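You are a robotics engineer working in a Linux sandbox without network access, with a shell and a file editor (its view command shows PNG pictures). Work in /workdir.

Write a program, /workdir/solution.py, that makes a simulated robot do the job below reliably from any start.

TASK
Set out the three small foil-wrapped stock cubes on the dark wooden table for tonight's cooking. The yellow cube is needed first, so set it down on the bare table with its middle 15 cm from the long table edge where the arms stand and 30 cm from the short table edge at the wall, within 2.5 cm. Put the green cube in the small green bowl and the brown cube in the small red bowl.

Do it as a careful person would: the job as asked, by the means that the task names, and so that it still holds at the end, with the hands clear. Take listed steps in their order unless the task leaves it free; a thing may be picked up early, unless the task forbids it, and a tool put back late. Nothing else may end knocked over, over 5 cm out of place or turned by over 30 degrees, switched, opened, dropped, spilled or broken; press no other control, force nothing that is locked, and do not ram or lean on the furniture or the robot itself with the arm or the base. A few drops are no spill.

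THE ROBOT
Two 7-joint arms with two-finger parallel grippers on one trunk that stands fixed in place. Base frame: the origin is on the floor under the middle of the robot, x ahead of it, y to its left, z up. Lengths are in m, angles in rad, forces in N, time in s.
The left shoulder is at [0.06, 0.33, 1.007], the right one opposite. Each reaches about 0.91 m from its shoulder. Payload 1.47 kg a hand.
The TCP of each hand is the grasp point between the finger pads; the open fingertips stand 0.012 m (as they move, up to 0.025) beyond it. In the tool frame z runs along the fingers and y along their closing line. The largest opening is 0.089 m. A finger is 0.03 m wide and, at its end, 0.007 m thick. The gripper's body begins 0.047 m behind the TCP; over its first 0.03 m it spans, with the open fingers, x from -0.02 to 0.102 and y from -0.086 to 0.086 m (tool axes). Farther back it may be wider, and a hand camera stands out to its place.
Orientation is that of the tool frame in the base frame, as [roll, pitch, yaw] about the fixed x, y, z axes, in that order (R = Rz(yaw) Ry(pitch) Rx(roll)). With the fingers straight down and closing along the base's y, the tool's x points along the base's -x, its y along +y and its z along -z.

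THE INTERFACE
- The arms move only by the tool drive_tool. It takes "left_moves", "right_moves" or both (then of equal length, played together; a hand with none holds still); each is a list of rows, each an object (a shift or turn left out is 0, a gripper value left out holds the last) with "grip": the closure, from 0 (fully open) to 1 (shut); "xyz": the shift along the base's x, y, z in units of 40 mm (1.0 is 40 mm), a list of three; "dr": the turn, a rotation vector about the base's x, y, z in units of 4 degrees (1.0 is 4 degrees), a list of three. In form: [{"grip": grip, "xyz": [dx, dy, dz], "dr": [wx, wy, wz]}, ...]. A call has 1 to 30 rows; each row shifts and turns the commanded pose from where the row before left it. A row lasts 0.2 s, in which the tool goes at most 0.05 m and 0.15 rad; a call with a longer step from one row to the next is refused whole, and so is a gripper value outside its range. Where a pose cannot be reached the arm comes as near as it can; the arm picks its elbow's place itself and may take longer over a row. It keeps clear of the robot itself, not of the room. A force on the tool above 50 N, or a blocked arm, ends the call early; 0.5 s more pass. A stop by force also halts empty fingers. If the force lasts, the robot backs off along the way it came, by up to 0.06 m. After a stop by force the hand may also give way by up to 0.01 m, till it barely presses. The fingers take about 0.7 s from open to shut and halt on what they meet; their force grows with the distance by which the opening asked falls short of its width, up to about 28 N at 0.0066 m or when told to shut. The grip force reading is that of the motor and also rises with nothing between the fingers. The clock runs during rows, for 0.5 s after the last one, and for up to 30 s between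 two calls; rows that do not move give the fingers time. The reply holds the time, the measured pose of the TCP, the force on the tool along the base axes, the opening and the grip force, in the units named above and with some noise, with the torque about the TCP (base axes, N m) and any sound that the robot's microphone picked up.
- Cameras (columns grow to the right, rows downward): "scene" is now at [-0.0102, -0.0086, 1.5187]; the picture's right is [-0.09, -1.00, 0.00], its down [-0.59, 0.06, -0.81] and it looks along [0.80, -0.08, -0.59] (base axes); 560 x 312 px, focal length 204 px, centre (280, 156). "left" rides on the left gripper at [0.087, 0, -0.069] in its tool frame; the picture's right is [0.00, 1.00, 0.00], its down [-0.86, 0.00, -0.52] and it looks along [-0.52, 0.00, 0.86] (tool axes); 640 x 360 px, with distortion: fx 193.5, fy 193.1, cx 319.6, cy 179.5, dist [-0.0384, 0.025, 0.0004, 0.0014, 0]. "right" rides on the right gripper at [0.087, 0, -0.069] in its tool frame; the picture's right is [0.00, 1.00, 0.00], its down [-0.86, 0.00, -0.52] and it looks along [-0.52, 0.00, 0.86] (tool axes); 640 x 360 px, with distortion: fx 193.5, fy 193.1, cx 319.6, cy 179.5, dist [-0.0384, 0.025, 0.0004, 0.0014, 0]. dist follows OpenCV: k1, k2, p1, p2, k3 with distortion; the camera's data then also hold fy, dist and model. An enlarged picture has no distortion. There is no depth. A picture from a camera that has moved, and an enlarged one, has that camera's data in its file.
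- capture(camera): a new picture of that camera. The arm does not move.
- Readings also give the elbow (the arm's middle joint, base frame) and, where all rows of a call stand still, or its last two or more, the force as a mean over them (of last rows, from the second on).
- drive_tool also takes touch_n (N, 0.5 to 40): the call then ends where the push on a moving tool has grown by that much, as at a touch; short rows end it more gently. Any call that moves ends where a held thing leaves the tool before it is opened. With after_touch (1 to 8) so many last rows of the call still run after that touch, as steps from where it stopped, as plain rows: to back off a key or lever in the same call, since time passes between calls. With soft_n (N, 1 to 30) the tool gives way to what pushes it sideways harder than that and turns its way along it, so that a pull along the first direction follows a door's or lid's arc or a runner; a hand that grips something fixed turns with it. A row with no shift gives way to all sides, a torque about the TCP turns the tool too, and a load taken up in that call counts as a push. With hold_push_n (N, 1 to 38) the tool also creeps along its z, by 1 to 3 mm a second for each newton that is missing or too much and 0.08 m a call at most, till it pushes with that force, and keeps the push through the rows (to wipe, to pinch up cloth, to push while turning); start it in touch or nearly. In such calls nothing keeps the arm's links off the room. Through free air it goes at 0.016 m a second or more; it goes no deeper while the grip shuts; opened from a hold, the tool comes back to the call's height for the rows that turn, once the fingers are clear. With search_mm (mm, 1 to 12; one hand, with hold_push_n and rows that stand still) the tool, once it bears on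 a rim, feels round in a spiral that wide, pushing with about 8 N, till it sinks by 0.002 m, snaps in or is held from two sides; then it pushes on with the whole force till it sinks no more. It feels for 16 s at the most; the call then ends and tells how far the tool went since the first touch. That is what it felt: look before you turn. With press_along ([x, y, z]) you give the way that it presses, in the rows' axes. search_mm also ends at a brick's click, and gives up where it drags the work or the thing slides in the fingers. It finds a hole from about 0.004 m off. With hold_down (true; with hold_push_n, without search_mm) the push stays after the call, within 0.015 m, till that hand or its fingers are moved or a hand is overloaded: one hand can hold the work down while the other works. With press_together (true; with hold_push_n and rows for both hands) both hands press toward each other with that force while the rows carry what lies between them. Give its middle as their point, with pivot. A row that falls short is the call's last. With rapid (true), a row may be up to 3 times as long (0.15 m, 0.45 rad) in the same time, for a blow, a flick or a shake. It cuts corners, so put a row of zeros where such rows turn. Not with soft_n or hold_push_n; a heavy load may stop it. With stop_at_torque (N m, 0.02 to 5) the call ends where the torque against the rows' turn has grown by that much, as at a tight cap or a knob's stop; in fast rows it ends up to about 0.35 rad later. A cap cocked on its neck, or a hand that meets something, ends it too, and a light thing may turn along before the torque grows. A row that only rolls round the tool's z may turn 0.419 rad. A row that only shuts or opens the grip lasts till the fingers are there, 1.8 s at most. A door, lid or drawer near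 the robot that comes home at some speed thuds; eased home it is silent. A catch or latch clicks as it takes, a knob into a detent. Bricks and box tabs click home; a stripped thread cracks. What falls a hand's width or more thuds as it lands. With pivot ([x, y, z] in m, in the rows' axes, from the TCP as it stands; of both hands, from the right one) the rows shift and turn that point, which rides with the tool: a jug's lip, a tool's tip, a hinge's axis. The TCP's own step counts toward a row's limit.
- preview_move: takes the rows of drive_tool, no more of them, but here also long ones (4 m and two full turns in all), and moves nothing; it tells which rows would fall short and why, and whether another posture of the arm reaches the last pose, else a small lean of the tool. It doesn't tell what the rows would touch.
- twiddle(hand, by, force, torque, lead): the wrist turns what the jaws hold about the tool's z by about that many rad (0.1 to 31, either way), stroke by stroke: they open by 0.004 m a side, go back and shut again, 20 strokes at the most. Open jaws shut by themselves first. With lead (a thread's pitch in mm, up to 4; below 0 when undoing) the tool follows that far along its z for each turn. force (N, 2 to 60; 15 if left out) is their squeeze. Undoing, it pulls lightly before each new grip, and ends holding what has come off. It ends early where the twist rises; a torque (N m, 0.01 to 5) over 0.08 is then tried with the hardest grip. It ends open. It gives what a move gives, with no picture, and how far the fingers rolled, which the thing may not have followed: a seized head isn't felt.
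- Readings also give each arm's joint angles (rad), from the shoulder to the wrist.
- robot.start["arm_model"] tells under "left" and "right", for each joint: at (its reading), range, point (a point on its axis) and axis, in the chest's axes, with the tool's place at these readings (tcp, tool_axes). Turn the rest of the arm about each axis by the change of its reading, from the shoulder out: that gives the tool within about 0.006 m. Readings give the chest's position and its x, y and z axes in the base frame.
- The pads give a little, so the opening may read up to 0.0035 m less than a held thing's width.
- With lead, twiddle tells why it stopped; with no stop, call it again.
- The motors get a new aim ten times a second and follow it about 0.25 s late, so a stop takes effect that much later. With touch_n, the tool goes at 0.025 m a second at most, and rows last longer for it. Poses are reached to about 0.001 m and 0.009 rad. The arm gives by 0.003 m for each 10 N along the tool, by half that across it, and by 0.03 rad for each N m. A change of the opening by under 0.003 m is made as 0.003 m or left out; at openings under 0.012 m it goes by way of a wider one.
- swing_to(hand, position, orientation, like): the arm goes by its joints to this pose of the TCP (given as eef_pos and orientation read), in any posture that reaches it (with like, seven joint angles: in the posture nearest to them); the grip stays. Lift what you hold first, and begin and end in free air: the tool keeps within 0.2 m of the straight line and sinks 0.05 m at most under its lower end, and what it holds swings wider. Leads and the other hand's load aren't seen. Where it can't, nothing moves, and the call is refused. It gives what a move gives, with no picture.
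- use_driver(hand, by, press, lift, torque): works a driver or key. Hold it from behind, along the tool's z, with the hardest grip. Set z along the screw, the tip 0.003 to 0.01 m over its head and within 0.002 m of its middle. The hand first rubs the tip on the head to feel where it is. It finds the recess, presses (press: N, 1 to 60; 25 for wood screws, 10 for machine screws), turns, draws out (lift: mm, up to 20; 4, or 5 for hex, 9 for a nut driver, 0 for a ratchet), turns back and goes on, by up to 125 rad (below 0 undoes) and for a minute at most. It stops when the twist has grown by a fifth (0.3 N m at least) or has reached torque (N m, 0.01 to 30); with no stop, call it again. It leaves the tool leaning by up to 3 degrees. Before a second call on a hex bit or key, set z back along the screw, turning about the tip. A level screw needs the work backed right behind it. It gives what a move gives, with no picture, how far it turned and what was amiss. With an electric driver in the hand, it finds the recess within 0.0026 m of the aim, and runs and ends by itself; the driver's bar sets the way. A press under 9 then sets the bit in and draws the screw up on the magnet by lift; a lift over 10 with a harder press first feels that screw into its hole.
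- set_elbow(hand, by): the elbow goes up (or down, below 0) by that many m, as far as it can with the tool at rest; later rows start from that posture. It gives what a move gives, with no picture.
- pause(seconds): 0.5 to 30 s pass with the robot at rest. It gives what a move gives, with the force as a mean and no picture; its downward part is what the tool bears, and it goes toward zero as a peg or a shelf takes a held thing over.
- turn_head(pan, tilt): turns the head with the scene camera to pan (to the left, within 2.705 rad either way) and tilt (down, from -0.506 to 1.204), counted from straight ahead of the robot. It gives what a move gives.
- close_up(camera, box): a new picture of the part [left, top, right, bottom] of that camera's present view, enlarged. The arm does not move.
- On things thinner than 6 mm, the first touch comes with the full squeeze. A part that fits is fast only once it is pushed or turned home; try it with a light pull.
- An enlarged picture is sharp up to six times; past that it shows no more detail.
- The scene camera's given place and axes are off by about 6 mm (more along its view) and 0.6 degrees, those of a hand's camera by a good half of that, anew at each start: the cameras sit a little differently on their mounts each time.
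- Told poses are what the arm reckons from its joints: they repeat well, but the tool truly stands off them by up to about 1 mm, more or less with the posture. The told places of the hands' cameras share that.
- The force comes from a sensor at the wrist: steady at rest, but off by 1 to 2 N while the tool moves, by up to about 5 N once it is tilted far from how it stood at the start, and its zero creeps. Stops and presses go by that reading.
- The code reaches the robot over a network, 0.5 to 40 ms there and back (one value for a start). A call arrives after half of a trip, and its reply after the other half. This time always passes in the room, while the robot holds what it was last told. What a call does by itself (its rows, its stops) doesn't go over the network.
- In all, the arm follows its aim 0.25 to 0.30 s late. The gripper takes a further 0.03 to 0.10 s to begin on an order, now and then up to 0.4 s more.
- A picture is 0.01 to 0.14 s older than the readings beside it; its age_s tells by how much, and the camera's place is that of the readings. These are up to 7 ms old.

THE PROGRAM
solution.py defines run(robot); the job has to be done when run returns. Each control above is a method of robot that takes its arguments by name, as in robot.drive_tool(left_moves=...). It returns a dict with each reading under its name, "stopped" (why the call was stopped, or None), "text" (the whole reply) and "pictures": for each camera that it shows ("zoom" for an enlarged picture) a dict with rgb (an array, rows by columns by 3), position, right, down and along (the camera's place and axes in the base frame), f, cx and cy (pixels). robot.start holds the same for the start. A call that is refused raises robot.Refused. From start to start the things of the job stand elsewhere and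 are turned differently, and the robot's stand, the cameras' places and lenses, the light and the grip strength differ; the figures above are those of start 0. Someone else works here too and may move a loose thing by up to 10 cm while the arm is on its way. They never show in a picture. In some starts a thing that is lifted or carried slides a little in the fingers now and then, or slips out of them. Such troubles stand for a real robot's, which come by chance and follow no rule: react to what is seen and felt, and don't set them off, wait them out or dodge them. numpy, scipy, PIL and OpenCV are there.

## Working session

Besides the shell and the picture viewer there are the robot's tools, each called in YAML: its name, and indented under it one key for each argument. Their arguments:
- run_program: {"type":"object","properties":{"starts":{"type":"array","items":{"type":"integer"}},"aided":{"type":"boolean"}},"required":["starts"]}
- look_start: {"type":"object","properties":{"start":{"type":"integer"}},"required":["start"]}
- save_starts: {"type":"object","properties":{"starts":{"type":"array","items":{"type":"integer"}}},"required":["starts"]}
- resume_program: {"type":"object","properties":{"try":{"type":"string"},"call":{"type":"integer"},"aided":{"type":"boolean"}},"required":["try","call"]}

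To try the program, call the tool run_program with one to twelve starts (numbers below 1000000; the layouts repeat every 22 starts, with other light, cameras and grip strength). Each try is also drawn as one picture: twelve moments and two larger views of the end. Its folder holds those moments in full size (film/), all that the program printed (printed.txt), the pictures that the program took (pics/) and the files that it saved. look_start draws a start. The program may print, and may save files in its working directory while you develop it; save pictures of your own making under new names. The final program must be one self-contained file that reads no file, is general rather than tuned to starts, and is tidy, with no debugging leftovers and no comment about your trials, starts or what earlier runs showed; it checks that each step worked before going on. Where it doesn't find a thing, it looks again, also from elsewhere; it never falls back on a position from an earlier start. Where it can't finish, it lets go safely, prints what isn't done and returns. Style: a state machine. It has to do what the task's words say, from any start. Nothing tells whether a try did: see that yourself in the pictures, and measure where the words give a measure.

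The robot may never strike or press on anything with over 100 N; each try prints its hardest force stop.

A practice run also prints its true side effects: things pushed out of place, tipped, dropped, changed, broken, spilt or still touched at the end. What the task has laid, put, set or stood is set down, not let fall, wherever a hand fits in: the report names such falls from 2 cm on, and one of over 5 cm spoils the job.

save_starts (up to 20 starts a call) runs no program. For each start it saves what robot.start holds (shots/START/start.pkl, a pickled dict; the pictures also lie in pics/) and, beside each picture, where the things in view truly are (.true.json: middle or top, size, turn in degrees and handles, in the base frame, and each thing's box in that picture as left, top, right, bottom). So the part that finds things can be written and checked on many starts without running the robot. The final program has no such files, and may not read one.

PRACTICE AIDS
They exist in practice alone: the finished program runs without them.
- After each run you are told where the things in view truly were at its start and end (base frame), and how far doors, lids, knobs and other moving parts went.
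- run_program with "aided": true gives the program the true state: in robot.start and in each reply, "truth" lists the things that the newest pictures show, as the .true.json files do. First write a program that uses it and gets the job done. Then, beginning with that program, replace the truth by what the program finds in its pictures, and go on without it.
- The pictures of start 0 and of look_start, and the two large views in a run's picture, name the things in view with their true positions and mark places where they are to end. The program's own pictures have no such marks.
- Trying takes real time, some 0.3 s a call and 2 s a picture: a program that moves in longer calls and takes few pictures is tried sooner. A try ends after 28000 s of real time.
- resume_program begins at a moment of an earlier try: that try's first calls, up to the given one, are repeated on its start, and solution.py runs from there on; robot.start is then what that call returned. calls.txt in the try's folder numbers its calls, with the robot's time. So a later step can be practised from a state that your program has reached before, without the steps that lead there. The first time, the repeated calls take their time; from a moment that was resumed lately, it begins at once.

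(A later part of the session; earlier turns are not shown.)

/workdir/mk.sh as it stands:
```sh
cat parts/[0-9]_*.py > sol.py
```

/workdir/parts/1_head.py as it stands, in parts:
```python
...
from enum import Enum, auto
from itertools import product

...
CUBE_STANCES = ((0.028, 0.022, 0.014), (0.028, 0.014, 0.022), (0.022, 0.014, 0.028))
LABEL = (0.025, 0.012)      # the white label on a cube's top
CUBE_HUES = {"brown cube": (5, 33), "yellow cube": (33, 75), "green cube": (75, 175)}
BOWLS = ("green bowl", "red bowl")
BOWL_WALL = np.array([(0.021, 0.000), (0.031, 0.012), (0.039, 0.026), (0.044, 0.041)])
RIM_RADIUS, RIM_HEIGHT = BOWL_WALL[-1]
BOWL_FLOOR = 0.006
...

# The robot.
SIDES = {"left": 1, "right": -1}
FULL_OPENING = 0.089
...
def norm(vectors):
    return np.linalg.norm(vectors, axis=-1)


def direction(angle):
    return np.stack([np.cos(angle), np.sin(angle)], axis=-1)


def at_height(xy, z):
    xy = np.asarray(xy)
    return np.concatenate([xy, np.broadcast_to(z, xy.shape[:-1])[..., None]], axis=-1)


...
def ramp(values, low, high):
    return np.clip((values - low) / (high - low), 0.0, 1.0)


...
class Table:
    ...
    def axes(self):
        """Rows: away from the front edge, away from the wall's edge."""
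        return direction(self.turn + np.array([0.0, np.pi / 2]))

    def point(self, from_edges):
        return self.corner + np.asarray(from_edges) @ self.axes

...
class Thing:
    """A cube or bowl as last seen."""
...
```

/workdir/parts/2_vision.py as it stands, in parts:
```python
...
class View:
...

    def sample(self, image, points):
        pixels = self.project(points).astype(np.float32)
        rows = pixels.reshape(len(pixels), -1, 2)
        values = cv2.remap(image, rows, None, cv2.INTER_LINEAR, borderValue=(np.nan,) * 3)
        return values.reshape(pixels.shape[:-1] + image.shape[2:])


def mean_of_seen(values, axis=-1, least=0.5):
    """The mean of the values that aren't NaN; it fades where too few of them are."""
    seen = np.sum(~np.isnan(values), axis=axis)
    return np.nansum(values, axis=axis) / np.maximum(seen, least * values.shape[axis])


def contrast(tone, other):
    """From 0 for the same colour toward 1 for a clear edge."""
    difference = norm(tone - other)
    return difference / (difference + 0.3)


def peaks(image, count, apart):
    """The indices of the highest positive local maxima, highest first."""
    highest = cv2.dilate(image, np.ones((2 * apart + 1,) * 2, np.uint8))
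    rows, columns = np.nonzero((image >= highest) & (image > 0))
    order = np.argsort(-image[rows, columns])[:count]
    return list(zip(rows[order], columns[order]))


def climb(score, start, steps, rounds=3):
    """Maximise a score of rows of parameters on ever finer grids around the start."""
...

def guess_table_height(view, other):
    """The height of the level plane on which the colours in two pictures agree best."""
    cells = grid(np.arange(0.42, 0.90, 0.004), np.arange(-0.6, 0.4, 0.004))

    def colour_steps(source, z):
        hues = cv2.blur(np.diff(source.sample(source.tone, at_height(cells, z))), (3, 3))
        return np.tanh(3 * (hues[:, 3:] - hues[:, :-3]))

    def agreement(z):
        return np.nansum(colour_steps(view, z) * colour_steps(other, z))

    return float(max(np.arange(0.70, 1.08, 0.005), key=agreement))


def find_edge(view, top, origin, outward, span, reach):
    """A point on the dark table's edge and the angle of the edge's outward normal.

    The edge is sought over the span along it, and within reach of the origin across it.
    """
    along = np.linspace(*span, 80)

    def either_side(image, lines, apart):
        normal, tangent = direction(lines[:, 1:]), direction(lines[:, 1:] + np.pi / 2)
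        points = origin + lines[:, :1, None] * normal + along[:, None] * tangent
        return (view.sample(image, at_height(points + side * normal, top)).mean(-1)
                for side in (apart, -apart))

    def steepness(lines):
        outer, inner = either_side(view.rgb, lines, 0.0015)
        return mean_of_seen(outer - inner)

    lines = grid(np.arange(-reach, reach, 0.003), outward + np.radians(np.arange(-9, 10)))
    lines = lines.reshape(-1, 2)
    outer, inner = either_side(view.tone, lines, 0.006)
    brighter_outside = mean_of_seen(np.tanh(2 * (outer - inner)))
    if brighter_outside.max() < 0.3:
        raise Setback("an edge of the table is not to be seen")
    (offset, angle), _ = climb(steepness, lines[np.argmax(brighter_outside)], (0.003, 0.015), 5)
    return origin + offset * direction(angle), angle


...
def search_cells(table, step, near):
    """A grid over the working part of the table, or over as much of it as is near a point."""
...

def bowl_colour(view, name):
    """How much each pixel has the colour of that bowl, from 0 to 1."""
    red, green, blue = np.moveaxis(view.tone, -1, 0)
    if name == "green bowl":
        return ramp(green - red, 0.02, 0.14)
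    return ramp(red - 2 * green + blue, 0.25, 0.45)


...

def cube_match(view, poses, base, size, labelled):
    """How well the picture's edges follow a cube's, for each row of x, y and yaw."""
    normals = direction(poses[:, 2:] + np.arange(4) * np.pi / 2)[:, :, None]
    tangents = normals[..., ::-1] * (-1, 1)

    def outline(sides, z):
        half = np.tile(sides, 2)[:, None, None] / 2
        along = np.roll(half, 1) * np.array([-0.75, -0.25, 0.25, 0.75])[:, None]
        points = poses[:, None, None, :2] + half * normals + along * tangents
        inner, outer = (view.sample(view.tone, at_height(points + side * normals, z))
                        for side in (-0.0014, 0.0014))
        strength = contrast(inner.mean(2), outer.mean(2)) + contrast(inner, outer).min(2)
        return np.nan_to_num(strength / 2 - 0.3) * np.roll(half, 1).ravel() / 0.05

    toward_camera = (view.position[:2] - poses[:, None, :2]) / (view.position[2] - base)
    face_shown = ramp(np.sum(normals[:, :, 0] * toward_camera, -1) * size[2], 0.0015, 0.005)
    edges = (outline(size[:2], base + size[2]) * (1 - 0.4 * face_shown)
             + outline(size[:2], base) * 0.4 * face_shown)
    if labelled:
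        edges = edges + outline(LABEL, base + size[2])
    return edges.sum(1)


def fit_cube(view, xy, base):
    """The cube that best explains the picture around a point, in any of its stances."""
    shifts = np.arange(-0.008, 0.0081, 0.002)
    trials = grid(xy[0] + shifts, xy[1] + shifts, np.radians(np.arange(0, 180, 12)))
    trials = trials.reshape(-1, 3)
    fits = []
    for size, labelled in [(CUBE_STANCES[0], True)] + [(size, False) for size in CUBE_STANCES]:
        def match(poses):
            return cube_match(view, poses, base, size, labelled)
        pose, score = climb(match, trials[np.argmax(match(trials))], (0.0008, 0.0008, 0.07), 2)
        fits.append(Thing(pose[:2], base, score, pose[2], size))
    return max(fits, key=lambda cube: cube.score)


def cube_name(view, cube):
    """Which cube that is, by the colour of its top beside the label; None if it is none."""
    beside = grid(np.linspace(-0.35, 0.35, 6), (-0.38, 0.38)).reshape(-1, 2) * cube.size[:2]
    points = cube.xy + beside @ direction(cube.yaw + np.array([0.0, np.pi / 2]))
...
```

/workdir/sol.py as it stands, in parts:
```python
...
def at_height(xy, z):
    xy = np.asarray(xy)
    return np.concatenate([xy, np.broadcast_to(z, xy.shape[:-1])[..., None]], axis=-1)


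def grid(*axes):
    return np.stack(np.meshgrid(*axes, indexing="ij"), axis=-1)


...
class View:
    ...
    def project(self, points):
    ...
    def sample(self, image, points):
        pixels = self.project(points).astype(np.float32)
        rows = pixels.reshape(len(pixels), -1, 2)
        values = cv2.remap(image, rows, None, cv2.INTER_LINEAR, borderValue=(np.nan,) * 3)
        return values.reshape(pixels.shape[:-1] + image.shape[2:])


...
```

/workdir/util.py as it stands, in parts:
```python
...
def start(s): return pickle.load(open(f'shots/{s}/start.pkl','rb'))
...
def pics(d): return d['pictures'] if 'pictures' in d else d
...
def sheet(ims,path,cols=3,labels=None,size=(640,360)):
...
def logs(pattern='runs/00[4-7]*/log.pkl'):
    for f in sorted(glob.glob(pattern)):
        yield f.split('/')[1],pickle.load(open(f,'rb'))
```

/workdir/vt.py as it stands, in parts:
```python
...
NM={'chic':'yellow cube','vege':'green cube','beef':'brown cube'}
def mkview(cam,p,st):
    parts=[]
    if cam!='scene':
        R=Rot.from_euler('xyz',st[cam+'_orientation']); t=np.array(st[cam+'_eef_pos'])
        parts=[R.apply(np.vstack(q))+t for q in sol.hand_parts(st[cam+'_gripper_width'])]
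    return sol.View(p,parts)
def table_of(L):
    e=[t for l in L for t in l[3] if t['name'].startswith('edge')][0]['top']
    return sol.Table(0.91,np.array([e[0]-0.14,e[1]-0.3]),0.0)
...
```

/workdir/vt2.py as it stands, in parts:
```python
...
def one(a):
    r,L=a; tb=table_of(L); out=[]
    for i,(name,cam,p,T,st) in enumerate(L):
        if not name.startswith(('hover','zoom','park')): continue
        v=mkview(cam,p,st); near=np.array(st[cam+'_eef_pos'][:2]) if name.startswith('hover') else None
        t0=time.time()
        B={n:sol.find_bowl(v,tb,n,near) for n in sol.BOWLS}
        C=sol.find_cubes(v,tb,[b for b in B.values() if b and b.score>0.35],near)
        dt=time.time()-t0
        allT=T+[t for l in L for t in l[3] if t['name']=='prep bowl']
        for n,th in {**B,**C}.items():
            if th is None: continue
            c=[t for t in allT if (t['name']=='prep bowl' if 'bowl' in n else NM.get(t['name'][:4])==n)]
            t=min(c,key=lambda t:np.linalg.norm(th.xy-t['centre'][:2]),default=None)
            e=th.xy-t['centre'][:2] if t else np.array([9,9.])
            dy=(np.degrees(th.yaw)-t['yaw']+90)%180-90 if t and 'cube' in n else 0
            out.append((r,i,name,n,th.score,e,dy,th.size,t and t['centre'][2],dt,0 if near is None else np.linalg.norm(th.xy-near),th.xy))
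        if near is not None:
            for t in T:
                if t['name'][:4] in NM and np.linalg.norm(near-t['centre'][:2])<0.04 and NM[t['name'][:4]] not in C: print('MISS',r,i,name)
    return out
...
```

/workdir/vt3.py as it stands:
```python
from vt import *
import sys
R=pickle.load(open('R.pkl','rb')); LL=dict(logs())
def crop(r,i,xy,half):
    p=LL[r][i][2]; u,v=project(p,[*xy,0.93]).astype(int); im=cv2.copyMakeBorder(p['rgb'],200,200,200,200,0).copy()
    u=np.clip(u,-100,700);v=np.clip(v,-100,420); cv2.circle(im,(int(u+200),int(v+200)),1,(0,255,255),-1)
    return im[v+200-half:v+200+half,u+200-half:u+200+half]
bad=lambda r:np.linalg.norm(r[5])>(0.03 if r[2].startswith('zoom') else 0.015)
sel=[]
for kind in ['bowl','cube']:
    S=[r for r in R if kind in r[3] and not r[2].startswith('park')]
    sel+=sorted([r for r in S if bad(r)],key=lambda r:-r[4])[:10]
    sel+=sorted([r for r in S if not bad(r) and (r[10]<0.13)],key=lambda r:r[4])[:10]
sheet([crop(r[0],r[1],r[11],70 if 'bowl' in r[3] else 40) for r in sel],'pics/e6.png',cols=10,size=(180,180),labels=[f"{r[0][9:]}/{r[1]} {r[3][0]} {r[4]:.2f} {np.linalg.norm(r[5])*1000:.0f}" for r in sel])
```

```bash
cd /workdir && cat > ht.py <<'EOF'
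from vt import *
from sol import *
import itertools
cells = grid(np.arange(0.42, 0.90, 0.004), np.arange(-0.6, 0.4, 0.004))
zs=np.arange(0.70,1.08,0.005)
def feat(v,z,mode):
    t=v.sample(v.tone,at_height(cells,z))
    if mode=='lum':
        g=t.mean(-1); f=cv2.blur(g,(3,3))-cv2.blur(g,(9,9)); return np.tanh(6*f)
    if mode=='lumy':
        g=cv2.blur(t.mean(-1),(3,3)); return np.tanh(3*(g[:,3:]-g[:,:-3]))
    if mode=='rgb':
        f=cv2.blur(t,(3,3))-cv2.blur(t,(9,9)); return np.tanh(6*f)
def ncc(a,b):
    m=~np.isnan(a*b); a=a[m];b=b[m]
    return (a@b)/np.sqrt((a@a+20)*(b@b+20))
out={}
for s in range(40):
    d=start(s); P=pics(d)
    V=[mkview(c,P[c],d) for c in ('left','right','scene')]
    for mode in ['lum','lumy','rgb']:
        C=[]
        for z in zs:
            F=[feat(v,z,mode) for v in V]
            C.append([ncc(F[0],F[1]),ncc(F[0],F[2]),ncc(F[1],F[2])])
        C=np.array(C)
        for nm,c in (('lr',C[:,0]),('all',C.sum(1))):
            k=np.argmax(c); far=np.abs(zs-0.92)>0.06
            out.setdefault((mode,nm),[]).append((zs[k],c[~far].max()-c[far].max()))
np.set_printoptions(precision=3,suppress=True,linewidth=200)
for k,v in out.items():
    v=np.array(v); print(k,np.percentile(v[:,0],[0,5,50,95,100]),'margin',np.percentile(v[:,1],[0,5,50]))
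EOF
sh mk.sh; time python3 ht.py
```

```text
('lum', 'lr') [0.7   0.719 0.79  0.92  0.94 ] margin [-0.617 -0.592 -0.197]
('lum', 'all') [0.74  0.794 0.898 0.95  0.95 ] margin [-0.703 -0.185  0.305]
('lumy', 'lr') [0.9   0.915 0.925 1.002 1.045] margin [-0.042 -0.033  0.223]
('lumy', 'all') [0.915 0.915 0.925 0.945 0.945] margin [0.078 0.236 0.597]
('rgb', 'lr') [0.7   0.719 0.79  0.92  0.94 ] margin [-0.618 -0.587 -0.199]
('rgb', 'all') [0.74  0.794 0.898 0.95  0.95 ] margin [-0.705 -0.175  0.266]
real	0m40.114s
user	0m39.613s
sys	0m0.139s
```

```bash
cd /workdir && python3 -c "
from util import *
ims=[];lab=[]
for s in [3,19,10]:
    P=pics(start(s))
    for c in ['left','right','scene']:
        ims.append(P[c]['rgb']);lab.append(f'{s} {c}')
sheet(ims,'pics/e7.png',cols=3,labels=lab,size=(520,292))
import numpy as np
A=np.array([start(s)['left_eef_pos']+start(s)['right_eef_pos'] for s in range(40)])
print(A.min(0),A.max(0))
"
```

```text
[ 0.2945  0.0791  1.163   0.305  -0.2375  1.164 ] [ 0.3834  0.2776  1.2713  0.3855 -0.0692  1.2652]
```

View /workdir/pics/e7.png

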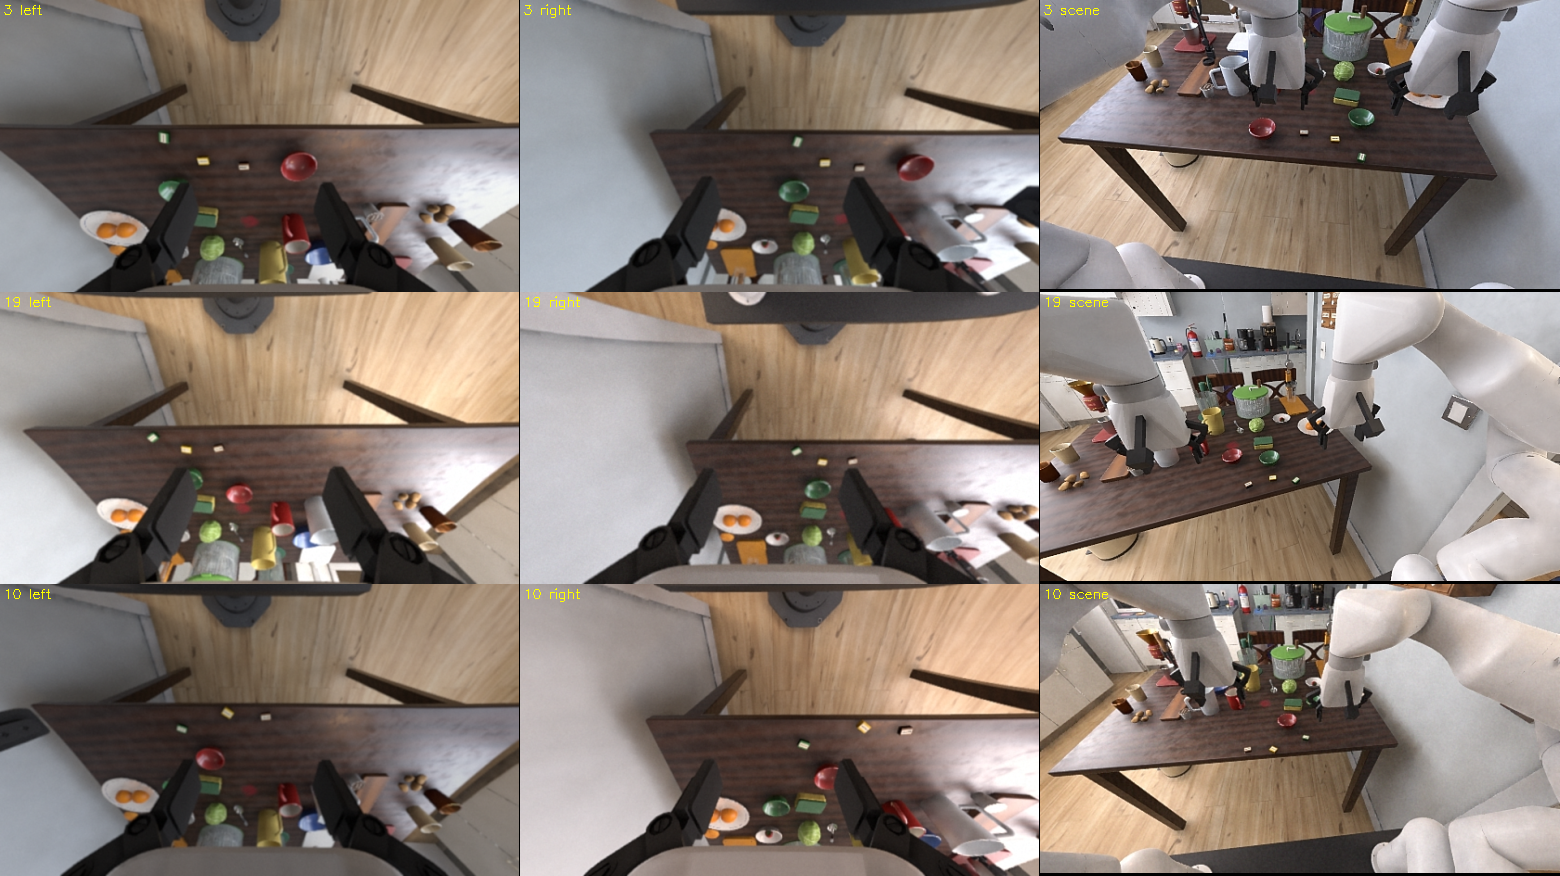

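```bash
cd /workdir && python3 - <<'EOF'
import re
s=open('parts/2_vision.py').read()
a=s.index('def guess_table_height'); b=s.index('def find_edge')
s=s[:a]+'''def guess_table_height(views):
    """The height of the level plane on which the pictures agree best."""
    cells = grid(np.arange(0.42, 0.90, 0.004), np.arange(-0.6, 0.4, 0.004))

    def steps_in_tone(view, z):
        grey = cv2.blur(view.sample(view.tone, at_height(cells, z)).mean(-1), (3, 3))
        return np.tanh(3 * (grey[:, 3:] - grey[:, :-3]))

    def correlation(one, other):
        both = ~np.isnan(one + other)
        one, other = one[both], other[both]
        return one @ other / np.sqrt((one @ one + 20) * (other @ other + 20))

    def agreement(z):
        steps = [steps_in_tone(view, z) for view in views]
        return sum(correlation(*pair) for pair in combinations(steps, 2))

    return float(max(np.arange(0.70, 1.08, 0.005), key=agreement))


'''+s[b:]
s=s.replace('''    def sample(self, image, points):''','''    def along_ray(self, point, z):
        """The place at height z that looks the same as the point."""
        ray = point - self.position
        return self.position[:2] + ray[:2] * (z - self.position[2]) / ray[2]

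    def sample(self, image, points):''')
a=s.index('def cube_match')
s=s[:a]+'''def cube_match(view, poses, base, size, labelled):
    """How well the picture's edges follow a cube's, for each row of x, y and yaw."""
    normals = direction(poses[:, 2:] + np.arange(4) * np.pi / 2)[:, :, None]
    tangents = normals[..., ::-1] * (-1, 1)

    def outline(sides, z):
        half = np.tile(sides, 2)[:, None, None] / 2
        along = np.roll(half, 1) * np.array([-0.75, -0.25, 0.25, 0.75])[:, None]
        points = poses[:, None, None, :2] + half * normals + along * tangents
        inner, outer = (view.sample(view.tone, at_height(points + side * normals, z))
                        for side in (-0.0014, 0.0014))
        strength = contrast(inner.mean(2), outer.mean(2)) + contrast(inner, outer).min(2)
        return np.nan_to_num(strength / 2 - 0.3) * np.roll(half, 1).ravel() / 0.05

    toward_camera = (view.position[:2] - poses[:, None, :2]) / (view.position[2] - base)
    face_shown = ramp(np.sum(normals[:, :, 0] * toward_camera, -1) * size[2], 0.0015, 0.005)
    edges = (outline(size[:2], base + size[2]) * (1 - 0.4 * face_shown)
             + outline(size[:2], base) * 0.4 * face_shown)
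    if labelled:
        edges = edges + outline(LABEL, base + size[2])
    return edges.sum(1)


def fit_cube(view, point, base, size, labelled):
    """The pose in which a cube of that stance best explains the picture around a point."""
    def match(poses):
        return cube_match(view, poses, base, size, labelled)

    x, y = view.along_ray(point, base + 0.8 * size[2])
    shifts = np.arange(-0.010, 0.0101, 0.002)
    trials = grid(x + shifts, y + shifts, np.radians(np.arange(0, 180, 12))).reshape(-1, 3)
    starts = trials[np.argsort(-match(trials))[:3]]
    pose, score = max((climb(match, start, (0.0008, 0.0008, 0.07), 2) for start in starts),
                      key=lambda fit: fit[1])
    return Thing(pose[:2], base, score, pose[2], size)


def top_tones(view, cube):
    """The tones on a grid over a cube's top."""
    offsets = grid(np.linspace(-0.4, 0.4, 9), np.linspace(-0.4, 0.4, 9)) * cube.size[:2]
    points = cube.xy + offsets @ direction(cube.yaw + np.array([0.0, np.pi / 2]))
    return view.sample(view.tone, at_height(points, cube.base + cube.size[2]))


def cube_candidates(view, table, near):
    cells = search_cells(table, 0.002, near)
    points = at_height(cells, table.top + 0.012)
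    tone = view.sample(view.tone, points)
    seen = ~np.isnan(tone[..., 0])
    if not seen.any():
        return []
    standing_out = np.zeros(seen.shape, np.float32)
    for trait, weight in ((tone[..., 1] - tone[..., 2] + 1, 3.0), (tone[..., 1] - 2, 1.0)):
        levels = np.clip(60 * np.where(seen, trait, np.nanmedian(trait)), 0, 255).astype(np.uint8)
        above = cv2.subtract(levels, cv2.medianBlur(levels, 29)) / 60
        standing_out += np.tanh(weight * above) * seen
    standing_out = cv2.GaussianBlur(standing_out, (0, 0), 3.0)
    return [points[index] for index in peaks(standing_out - 0.2, count=12, apart=6)]

BOWL_SCORE=0.1
CUBE_SCORE=0.1
'''
open('parts/2_vision.py','w').write(s)
h=open('parts/1_head.py').read().replace('from itertools import product','from itertools import combinations, product')
open('parts/1_head.py','w').write(h)
EOF
sh mk.sh
cat > vt4.py <<'EOF'
from vt import *
from sol import *
import sys,multiprocessing as mp
MODELS=[(CUBE_STANCES[0],True)]+[(s,False) for s in CUBE_STANCES]
def one(f):
    r=f.split('/')[1]; L=pickle.load(open(f,'rb')); tb=table_of(L); out=[]
    for i,(name,cam,p,T,st) in enumerate(L):
        if not name.startswith(('hover','zoom')): continue
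        v=mkview(cam,p,st); near=np.array(st[cam+'_eef_pos'][:2]) if name.startswith('hover') else None
        for pt in cube_candidates(v,tb,near):
            fits=[fit_cube(v,pt,0.91,*m) for m in MODELS]
            c=[t for t in T if t['name'][:4] in NM]
            t=min(c,key=lambda t:np.linalg.norm(pt[:2]-t['centre'][:2]),default=None)
            if t is not None and np.linalg.norm(pt[:2]-t['centre'][:2])>0.04: t=None
            out.append(dict(r=r,i=i,name=name,pt=pt,fits=fits,t=t,near=near,cam=v.position,tones=[top_tones(v,f) for f in fits]))
    return out
if __name__=='__main__':
    cv2.setNumThreads(1)
    R=sum(mp.Pool(2).map(one,sorted(glob.glob('runs/00[4-7]*/log.pkl'))),[]); pickle.dump(R,open('R4.pkl','wb')); print(len(R))
EOF
time OMP_NUM_THREADS=1 python3 vt4.py
```

```text
1551
real	1m10.629s
user	2m17.590s
sys	0m0.296s
```

```bash
cd /workdir && cat > vt5.py <<'EOF'
from vt import *
from sol import *
R=pickle.load(open('R4.pkl','rb'))
np.set_printoptions(precision=2,suppress=True,linewidth=200)
rows=[]
for d in R:
    k=int(np.argmax([f.score for f in d['fits']])); f=d['fits'][k]; t=d['t']
    err=np.linalg.norm(f.xy-t['centre'][:2]) if t else 9
    good=err<(0.028 if d['name'].startswith('zoom') else 0.014)
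    obl=np.linalg.norm(f.xy-d['cam'][:2])/(d['cam'][2]-0.91)
    tn=d['tones'][k]
    d.update(k=k,f=f,err=err,good=good,obl=obl,tumbled=bool(t and t['tilt']>10))
    strips=tn[:,[0,8]].reshape(-1,3); mid=tn[1:-1,3:6].reshape(-1,3)
    w=strips if k==0 else tn.reshape(-1,3)
    ch=np.stack([w[:,0]-w[:,1],w[:,1]-w[:,2]],1); n=norm(ch); top=ch[n>=np.median(n)]
    c=np.median(top,0) if len(top) else np.array([np.nan]*2)
    d.update(hue=np.degrees(np.arctan2(c[1],c[0])),chroma=norm(c),spread=np.percentile(norm(w-np.median(w,0)),80),lab=(np.percentile(mid,70,axis=0)-np.median(strips,0)))
    d['dy']=(np.degrees(f.yaw)-t['yaw']+90)%180-90 if t else 0
P=lambda x:np.nanpercentile(x,[0,5,50,95,100]) if len(x) else None
for kind in ['zoom','hover']:
  for tum in [False,True]:
    for nm in NM:
        S=[d for d in R if d['name'].startswith(kind) and d['good'] and d['tumbled']==tum and d['t']['name'][:4]==nm and (kind=='zoom' or d['obl']<1.3)]
        # best per view
        B={}
        for d in S:
            if (d['r'],d['i']) not in B or d['f'].score>B[d['r'],d['i']]['f'].score: B[d['r'],d['i']]=d
        S=list(B.values())
        if S: print(kind,tum,nm,len(S),'k',np.bincount([d['k'] for d in S]),'score',P([d['f'].score for d in S]),'hue',P([d['hue'] for d in S]).round(),'chr',P([d['chroma'] for d in S]),'spr',P([d['spread'] for d in S]),'labB',P([d['lab'][2] for d in S]),'dy',P([abs(d['dy']) for d in S]).round()[-3:])
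F=sorted([d for d in R if d['err']>0.03 and (d['obl']<1.6)],key=lambda d:-d['f'].score)[:25]
for d in F: print(d['r'],d['i'],d['name'][:10],d['k'],'%.2f hue %.0f chr %.2f spr %.2f obl %.1f'%(d['f'].score,d['hue'],d['chroma'],d['spread'],d['obl']),d['lab'],d['f'].xy)
pickle.dump(R,open('R5.pkl','wb'))
EOF
python3 vt5.py 2>&1 | grep -v Warn
```

```text
zoom False chic 42 k [42] score [0.17 0.19 0.71 0.79 0.81] hue [77. 78. 86. 89. 91.] chr [0.47 0.49 0.63 0.79 1.58] spr [0.03 0.04 0.09 0.19 1.54] labB [0.39 0.44 0.57 0.75 0.9 ] dy [ 1. 10. 89.]
zoom False vege 34 k [34] score [0.17 0.64 0.78 0.83 0.83] hue [133. 133. 137. 143. 146.] chr [0.48 0.51 0.58 0.63 0.66] spr [0.04 0.04 0.07 0.14 0.18] labB [0.58 0.6  0.71 0.78 0.8 ] dy [1. 2. 8.]
zoom False beef 33 k [33] score [0.29 0.49 0.71 0.78 0.79] hue [31. 35. 39. 44. 45.] chr [0.29 0.34 0.4  0.48 0.58] spr [0.03 0.04 0.08 0.19 1.6 ] labB [0.66 0.67 0.78 0.88 1.03] dy [ 1.  3. 83.]
zoom True chic 2 k [1 0 1] score [0.36 0.36 0.37 0.39 0.39] hue [29. 32. 55. 79. 82.] chr [0.28 0.33 0.76 1.2  1.24] spr [0.28 0.32 0.62 0.92 0.96] labB [-0.75 -0.74 -0.6  -0.46 -0.44] dy [5. 6. 6.]
zoom True vege 1 k [0 0 1] score [0.24 0.24 0.24 0.24 0.24] hue [142. 142. 142. 142. 142.] chr [0.8 0.8 0.8 0.8 0.8] spr [0.1 0.1 0.1 0.1 0.1] labB [-0.16 -0.16 -0.16 -0.16 -0.16] dy [2. 2. 2.]
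zoom True beef 1 k [0 1] score [0.25 0.25 0.25 0.25 0.25] hue [45. 45. 45. 45. 45.] chr [0.58 0.58 0.58 0.58 0.58] spr [0.08 0.08 0.08 0.08 0.08] labB [-0.09 -0.09 -0.09 -0.09 -0.09] dy [0. 0. 0.]
hover False chic 63 k [63] score [0.08 0.32 0.82 0.88 0.94] hue [73. 75. 79. 81. 82.] chr [0.55 0.78 1.   1.15 1.61] spr [0.03 0.06 0.12 0.77 1.98] labB [0.56 0.7  0.94 1.09 1.22] dy [ 0.  2. 72.]
hover False vege 56 k [55  0  1] score [0.1  0.12 0.8  0.88 0.89] hue [ 22. 128. 139. 142. 142.] chr [0.15 0.59 0.65 0.69 0.72] spr [0.03 0.04 0.08 1.31 2.04] labB [0.22 0.79 0.87 0.89 0.9 ] dy [ 1. 77. 87.]
hover False beef 53 k [53] score [0.14 0.27 0.72 0.83 0.85] hue [24. 29. 38. 43. 44.] chr [0.26 0.29 0.42 0.51 0.6 ] spr [0.04 0.05 0.1  0.2  2.59] labB [0.56 0.58 0.81 0.99 1.04] dy [ 1.  5. 10.]
hover True chic 12 k [12] score [0.39 0.39 0.44 0.58 0.59] hue [72. 73. 77. 79. 79.] chr [0.45 0.48 0.77 0.89 0.92] spr [0.65 0.66 0.88 1.36 1.36] labB [-0.7  -0.68 -0.59 -0.18 -0.16] dy [0. 3. 4.]
hover True vege 4 k [4] score [0.23 0.23 0.26 0.38 0.39] hue [119. 120. 124. 128. 129.] chr [0.2  0.2  0.23 0.26 0.26] spr [1.05 1.05 1.12 1.18 1.19] labB [-0.28 -0.27 -0.21 -0.15 -0.15] dy [4. 8. 8.]
hover True beef 5 k [4 1] score [0.25 0.26 0.29 0.31 0.31] hue [23. 25. 36. 44. 45.] chr [0.34 0.34 0.4  0.6  0.65] spr [0.12 0.21 0.72 1.12 1.21] labB [-0.44 -0.43 -0.34 -0.15 -0.1 ] dy [0. 3. 4.]
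005_start51 12 hover beef 0 0.41 hue 36 chr 0.45 spr 0.63 obl 0.8 [0.66 0.8  1.03] [0.45 0.23]
004_start6 10 hover prep 0 0.39 hue 3 chr 1.16 spr 0.53 obl 1.6 [0.34 0.75 0.82] [0.79 0.28]
004_start4 8 hover beef 0 0.36 hue 3 chr 0.50 spr 0.63 obl 1.5 [0.51 0.81 0.82] [0.76 0.09]
005_start59 9 hover chic 0 0.35 hue -1 chr 0.59 spr 0.64 obl 1.2 [0.54 0.93 0.93] [0.5  0.16]
007_start89 4 hover vege 0 0.35 hue 131 chr 0.41 spr 0.37 obl 1.2 [0.89 0.72 0.84] [ 0.66 -0.11]
007_start67 7 hover beef 0 0.35 hue 143 chr 0.37 spr 0.40 obl 1.3 [0.55 0.49 0.64] [ 0.67 -0.12]
005_start57 9 hover chic 0 0.34 hue 1 chr 1.07 spr 1.36 obl 1.1 [-0.1  -0.51 -0.58] [0.59 0.17]
005_start56 10 hover chic 0 0.34 hue -1 chr 0.79 spr 1.33 obl 1.3 [0.38 0.77 0.81] [0.6  0.23]
005_start57 12 hover beef 0 0.34 hue -5 chr 0.50 spr 0.47 obl 1.0 [0.31 0.73 0.74] [0.6  0.09]
007_start67 4 hover vege 0 0.34 hue 130 chr 0.41 spr 0.33 obl 1.2 [0.88 0.69 0.85] [ 0.66 -0.11]
004_start5 9 hover beef 0 0.34 hue 4 chr 0.83 spr 0.77 obl 1.1 [0.46 0.89 0.94] [0.5  0.31]
004_start5 10 hover prep 0 0.33 hue -0 chr 0.40 spr 0.38 obl 0.5 [0.31 0.55 0.59] [0.5  0.31]
005_start47 13 hover prep 0 0.33 hue -2 chr 0.64 spr 0.76 obl 0.5 [0.4  0.81 0.82] [0.55 0.18]
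006_start65 10 hover vege 0 0.33 hue 140 chr 0.31 spr 0.59 obl 1.5 [0.51 0.46 0.59] [0.65 0.1 ]
005_start52 9 hover chic 0 0.33 hue 129 chr 0.47 spr 0.82 obl 1.3 [0.68 0.54 0.74] [0.72 0.06]
007_start67 5 hover beef 0 0.33 hue 145 chr 0.35 spr 0.41 obl 1.3 [0.55 0.46 0.62] [ 0.67 -0.12]
005_start55 13 hover prep 0 0.33 hue -1 chr 0.48 spr 0.54 obl 0.5 [0.31 0.57 0.57] [0.52 0.22]
005_start56 11 hover beef 0 0.33 hue -2 chr 0.53 spr 0.43 obl 0.3 [0.28 0.55 0.54] [0.59 0.23]
005_start59 13 hover prep 0 0.32 hue 5 chr 1.22 spr 1.58 obl 0.6 [-0.29 -0.98 -1.06] [0.5  0.19]
005_start51 12 hover beef 0 0.32 hue 1 chr 0.91 spr 1.14 obl 0.8 [0.09 0.3  0.37] [0.49 0.22]
007_start89 5 hover beef 0 0.32 hue 144 chr 0.33 spr 0.30 obl 1.3 [0.48 0.41 0.54] [ 0.68 -0.12]
005_start57 13 hover prep 0 0.32 hue 1 chr 1.01 spr 1.45 obl 0.5 [-0.32 -1.17 -1.26] [0.58 0.17]
006_start61 11 hover chic 0 0.32 hue 2 chr 1.27 spr 1.67 obl 0.8 [-0.27 -1.04 -1.09] [0.73 0.11]
005_start58 12 hover beef 0 0.32 hue 3 chr 1.19 spr 1.27 obl 1.0 [-0.26 -0.8  -0.84] [0.67 0.19]
007_start67 6 hover beef 0 0.32 hue 145 chr 0.27 spr 0.27 obl 1.5 [0.49 0.42 0.55] [ 0.68 -0.12]
```

```bash
cd /workdir && cat > vt6.py <<'EOF'
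from vt import *
from sol import *
R=pickle.load(open('R5.pkl','rb')); LL=dict(logs())
B={}
for d in R:
    if d['t'] and not d['tumbled'] and (d['name'].startswith('zoom') or d['obl']<1.3):
        k=(d['r'],d['i'],d['t']['name'])
        if k not in B or d['f'].score>B[k]['f'].score: B[k]=d
S=sorted(B.values(),key=lambda d:d['f'].score)[:30]
def crop(d,half=40):
    p=LL[d['r']][d['i']][2]; f=d['f']; u,v=project(p,[*f.xy,0.92]).astype(int); im=cv2.copyMakeBorder(p['rgb'],200,200,200,200,0).copy()
    u=np.clip(u,-100,700);v=np.clip(v,-100,420)
    im=cv2.resize(im[v+200-half:v+200+half,u+200-half:u+200+half],None,fx=2.25,fy=2.25,interpolation=cv2.INTER_CUBIC)
    c=f.xy+np.array([[1,1],[1,-1],[-1,-1],[-1,1]])*np.array(f.size[:2])/2@direction(f.yaw+np.array([0,np.pi/2]))
    q=(project(p,at_height(c,0.91+f.size[2]))-[u-half,v-half]+0.5)*2.25-0.5
    cv2.polylines(im,[q.astype(np.int32)],True,(0,255,255),1)
    q=(project(p,d['pt'])-[u-half,v-half]+0.5)*2.25; cv2.circle(im,tuple(int(a) for a in q),2,(255,0,255),-1)
    return im
sheet([crop(d) for d in S],'pics/e6.png',cols=10,size=(180,180),labels=[f"{d['r'][9:]}/{d['i']} {d['t']['name'][0]} {d['f'].score:.2f} {d['err']*1000:.0f}" for d in S])
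EOF
python3 vt6.py
```

```text
(no output)
```

View /workdir/pics/e6.png

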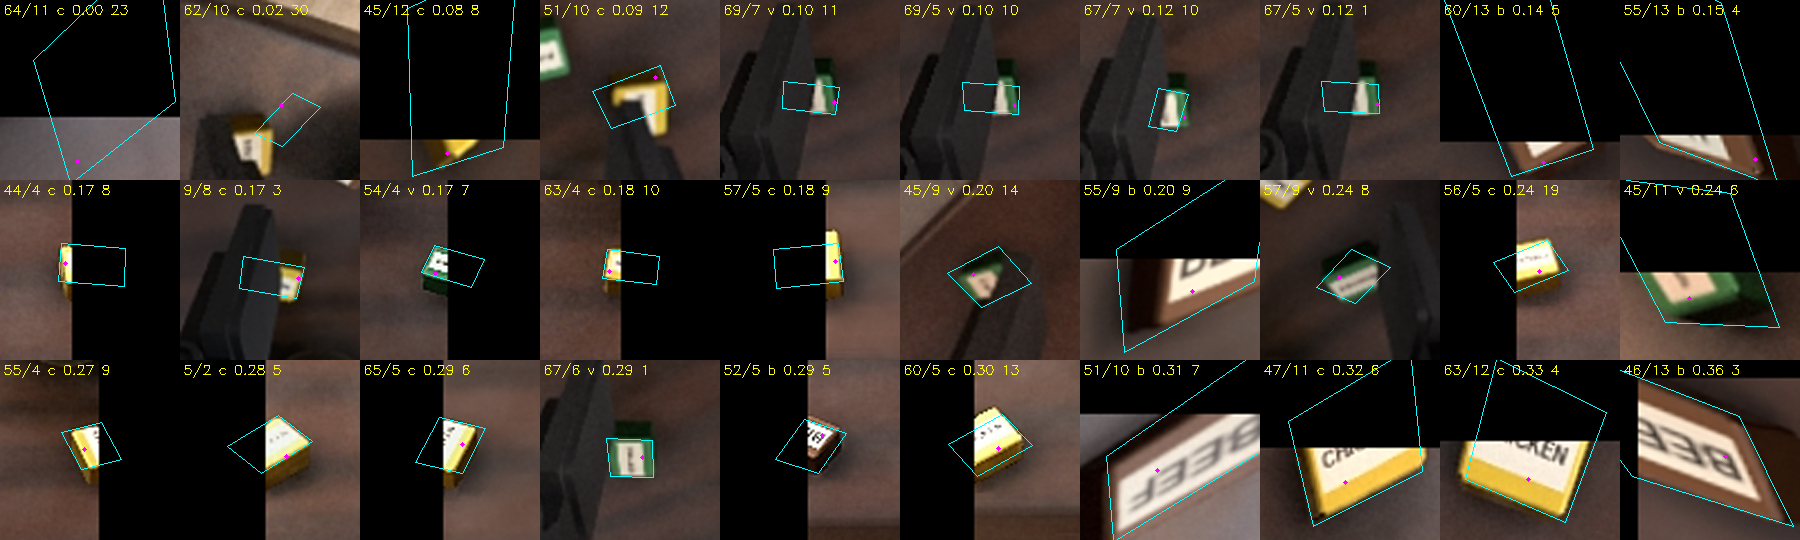

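```bash
cd /workdir && python3 - <<'EOF'
s=open('parts/2_vision.py').read()
a=s.index('def fit_cube')
s=s[:a]+'''def fit_cube(view, point, base, size, labelled):
    """The pose in which a cube of that stance best explains the picture around a point."""
    def match(poses):
        return cube_match(view, poses, base, size, labelled)

    x, y = view.along_ray(point, base + 0.8 * size[2])
    shifts = np.arange(-0.010, 0.0101, 0.002)
    trials = grid(x + shifts, y + shifts, np.radians(np.arange(0, 180, 12))).reshape(-1, 3)
    starts = trials[np.argsort(-match(trials))[:3]]
    pose, score = max((climb(match, start, (0.0008, 0.0008, 0.07), 2) for start in starts),
                      key=lambda fit: fit[1])
    return Thing(pose[:2], base, score, pose[2], size)


def read_wrapper(view, cube, labelled):
    """Which cube has the colours on that top (or None), and how blotchy its wrapper is."""
    offsets = grid(*[np.linspace(-0.4, 0.4, 9)] * 2) * cube.size[:2]
    points = cube.xy + offsets @ turned_axes(cube.yaw)
    tones = view.sample(view.tone, at_height(points, cube.base + cube.size[2]))
    if np.isnan(tones).any():
        return None, 0.0
    wrapper = (tones[:, [0, -1]] if labelled else tones).reshape(-1, 3)
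    red, green, blue = usual = np.median(wrapper, axis=0)
    label_shows = np.percentile(tones[1:-1, 3:6, 2], 70) > blue + 0.25
    if label_shows != labelled or np.hypot(green - blue, red - green) < 0.22:
        return None, 0.0
    hue = np.degrees(np.arctan2(green - blue, red - green))
    name = next((name for name, (low, high) in CUBE_HUES.items() if low <= hue < high), None)
    return name, float(np.percentile(norm(wrapper - usual), 80))


def cube_candidates(view, table, near):
    """Points where something small is brighter, or less blue, than what lies around it."""
    points = at_height(search_cells(table, 0.002, near), table.top + 0.012)
    tone = view.sample(view.tone, points)
    seen = ~np.isnan(tone[..., 0])
    if not seen.any():
        return []
    standing_out = np.zeros(seen.shape, np.float32)
    for trait, weight in ((tone[..., 1] - tone[..., 2] + 1, 3.0), (tone[..., 1] - 2, 1.0)):
        levels = np.clip(60 * np.where(seen, trait, np.nanmedian(trait)), 0, 255).astype(np.uint8)
        above = cv2.subtract(levels, cv2.medianBlur(levels, 29)) / 60
        standing_out += np.tanh(weight * above) * seen
    standing_out = cv2.GaussianBlur(standing_out, (0, 0), 3.0)
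    return [points[index] for index in peaks(standing_out - 0.2, count=14, apart=6)]


def find_cubes(view, table, bowls, near=None):
    """The cubes in the picture by name, on the table or in one of the bowls."""
    looks = [(CUBE_STANCES[0], True)] + [(size, False) for size in CUBE_STANCES]
    cubes = {}
    for point in cube_candidates(view, table, near):
        inside = view.along_ray(point, table.top + 0.018)
        in_bowl = any(norm(inside - bowl.xy) < 0.7 * RIM_RADIUS for bowl in bowls)
        for size, labelled in looks:
            cube = fit_cube(view, point, table.top + BOWL_FLOOR * in_bowl, size, labelled)
            name, blotchiness = read_wrapper(view, cube, labelled)
            cube.score -= max(0.0, blotchiness - 0.12)
            if name and cube.score > (cubes[name].score if name in cubes else CUBE_SCORE):
                cubes[name] = cube
            if name and cube.score > SURE_SCORE:
                break
    return cubes
'''
a=s.index('def bowl_colour'); b=s.index('def cube_match')
s=s[:a]+'''def bowl_colours(view, name):
    """How much each pixel has that bowl's colour, and how much some other strong one."""
    red, green, blue = np.moveaxis(view.tone, -1, 0)
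    if name == "green bowl":
        own = ramp(green - red, 0.02, 0.14)
    else:
        own = ramp(red - 2 * green + blue, 0.25, 0.45)
    return own, (1 - own) * ramp(green - blue, 0.35, 0.55)


def find_bowl(view, table, name, near=None):
    """The best match of that bowl's rim and outline, or None."""
    (colour, foreign), rim_z = bowl_colours(view, name), table.top + RIM_HEIGHT
    radial = direction(np.linspace(0, 2 * np.pi, 48, endpoint=False))

    def match(centres):
        def ring(radius, height):
            return at_height(centres[:, None] + radius * radial, table.top + height)

        toward_camera = view.position[:2] - centres.mean(0)
        slope = radial @ toward_camera / (view.position[2] - rim_z)
        outmost = np.argmax(BOWL_WALL[:, 0] - slope[:, None] * BOWL_WALL[:, 1], axis=1)
        radius, height = BOWL_WALL[outmost, :1], BOWL_WALL[outmost, 1]
        outline = ring(radius - 0.003, height)
        within = view.sample(colour, ring(RIM_RADIUS - 0.005, RIM_HEIGHT))
        beyond = view.sample(colour, ring(radius + 0.005, height))
        edge = contrast(view.sample(view.tone, outline),
                        view.sample(view.tone, ring(radius + 0.003, height)))
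        fit = (0.25 + 0.75 * within) * (1 - 0.75 * beyond) * edge
        stray = view.sample(foreign, ring(radius - 0.008, height))
        return mean_of_seen(fit - stray, least=0.65)

    cells = search_cells(table, 0.004, near)
    filled = cv2.blur(np.nan_to_num(view.sample(colour, at_height(cells, rim_z))), (17, 17))
    offsets = grid(*[np.arange(-0.036, 0.037, 0.003)] * 2).reshape(-1, 2)
    found = []
    for index in peaks(filled - 0.2, count=4, apart=6):
        trials = cells[index] + offsets
        xy, score = climb(match, trials[np.argmax(match(trials))], (0.001, 0.001), rounds=2)
        found.append(Thing(xy, table.top, score))
    best = max(found, key=lambda bowl: bowl.score, default=None)
    return best if best is not None and best.score > BOWL_SCORE else None


'''+s[b:]
open('parts/2_vision.py','w').write(s)
h=open('parts/1_head.py').read()
h=h.replace('''CUBE_HUES = {"brown cube": (5, 33), "yellow cube": (33, 75), "green cube": (75, 175)}''','''CUBE_HUES = {"brown cube": (20, 60), "yellow cube": (60, 108), "green cube": (108, 170)}''')
h=h.replace('''
# The robot.''','''
# How well a picture has to match a thing for it to count as seen, or as sure.
CUBE_SCORE, BOWL_SCORE, SURE_SCORE = 0.1, 0.1, 0.55

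# The robot.''')
h=h.replace('''def at_height(''','''def turned_axes(angle):
    """The level x and y axes turned by the angle, as rows."""
    return direction(angle + np.array([0.0, np.pi / 2]))


def at_height(''').replace("return direction(self.turn + np.array([0.0, np.pi / 2]))","return turned_axes(self.turn)")
open('parts/1_head.py','w').write(h)
EOF
sh mk.sh; sed -i "s/if not name.startswith(('hover','zoom','park'))/if not name.startswith(('hover','zoom','park'))/" vt2.py; time OMP_NUM_THREADS=1 python3 vt2.py; python3 vt3.py
```

```text
MISS 006_start63 10 hover vegetable stock cube
MISS 007_start89 3 hover chicken
MISS 004_start9 7 hover vegetable stock cube
MISS 005_start59 9 hover chicken stock cube
MISS 006_start65 11 hover beef stock cube
MISS 007_start67 3 hover chicken
MISS 007_start69 5 hover beef
time [0.813 1.298]
zoom green bowl 36 score [0.477 0.564 0.639] err [0.008 0.02 ] yaw 0 | false 10 [0.378 0.375 0.331 0.308]
zoom red bowl 27 score [0.256 0.49  0.595] err [0.009 0.023] yaw 0 | false 10 [0.2   0.183 0.168 0.153]
zoom yellow cube 35 score [0.136 0.624 0.714] err [0.009 0.02 ] yaw 4 | false 3 [0.114 0.104 0.102]
zoom green cube 34 score [0.238 0.701 0.784] err [0.007 0.017] yaw 8 | false 1 [0.11]
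zoom brown cube 30 score [0.248 0.67  0.721] err [0.007 0.019] yaw 3 | false 0 []
park green bowl 24 score [0.358 0.447 0.589] err [0.005 0.013] yaw 0 | false 4 [0.443 0.364 0.347 0.181]
park red bowl 2 score [0.57  0.573 0.586] err [0.004 0.006] yaw 0 | false 24 [0.334 0.323 0.322 0.316]
park yellow cube 16 score [0.145 0.58  0.685] err [0.004 0.011] yaw 2 | false 0 []
park green cube 17 score [0.538 0.619 0.695] err [0.004 0.009] yaw 2 | false 3 [0.145 0.12  0.1  ]
park brown cube 17 score [0.18  0.53  0.654] err [0.004 0.012] yaw 2 | false 0 []
hoverN green bowl 15 score [0.605 0.662 0.703] err [0.005 0.009] yaw 0 | false 0 []
hoverN red bowl 18 score [0.631 0.663 0.735] err [0.005 0.007] yaw 0 | false 0 []
hoverN yellow cube 28 score [0.18  0.294 0.808] err [0.003 0.007] yaw 4 | false 0 []
hoverN green cube 23 score [0.26  0.763 0.829] err [0.003 0.007] yaw 4 | false 3 [0.144 0.127 0.127]
hoverN brown cube 28 score [0.142 0.25  0.716] err [0.002 0.007] yaw 3 | false 0 []
hoverF green bowl 65 score [0.198 0.281 0.542] err [0.005 0.014] yaw 0 | false 7 [0.566 0.402 0.341 0.293]
hoverF red bowl 32 score [0.221 0.337 0.516] err [0.006 0.013] yaw 0 | false 28 [0.561 0.437 0.413 0.383]
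hoverF yellow cube 41 score [0.128 0.239 0.783] err [0.004 0.014] yaw 2 | false 1 [0.103]
hoverF green cube 25 score [0.226 0.685 0.799] err [0.003 0.008] yaw 4 | false 5 [0.119 0.112 0.106 0.104]
hoverF brown cube 24 score [0.473 0.513 0.714] err [0.003 0.013] yaw 4 | false 1 [0.131]
real	1m19.227s
user	2m35.436s
sys	0m0.654s
```

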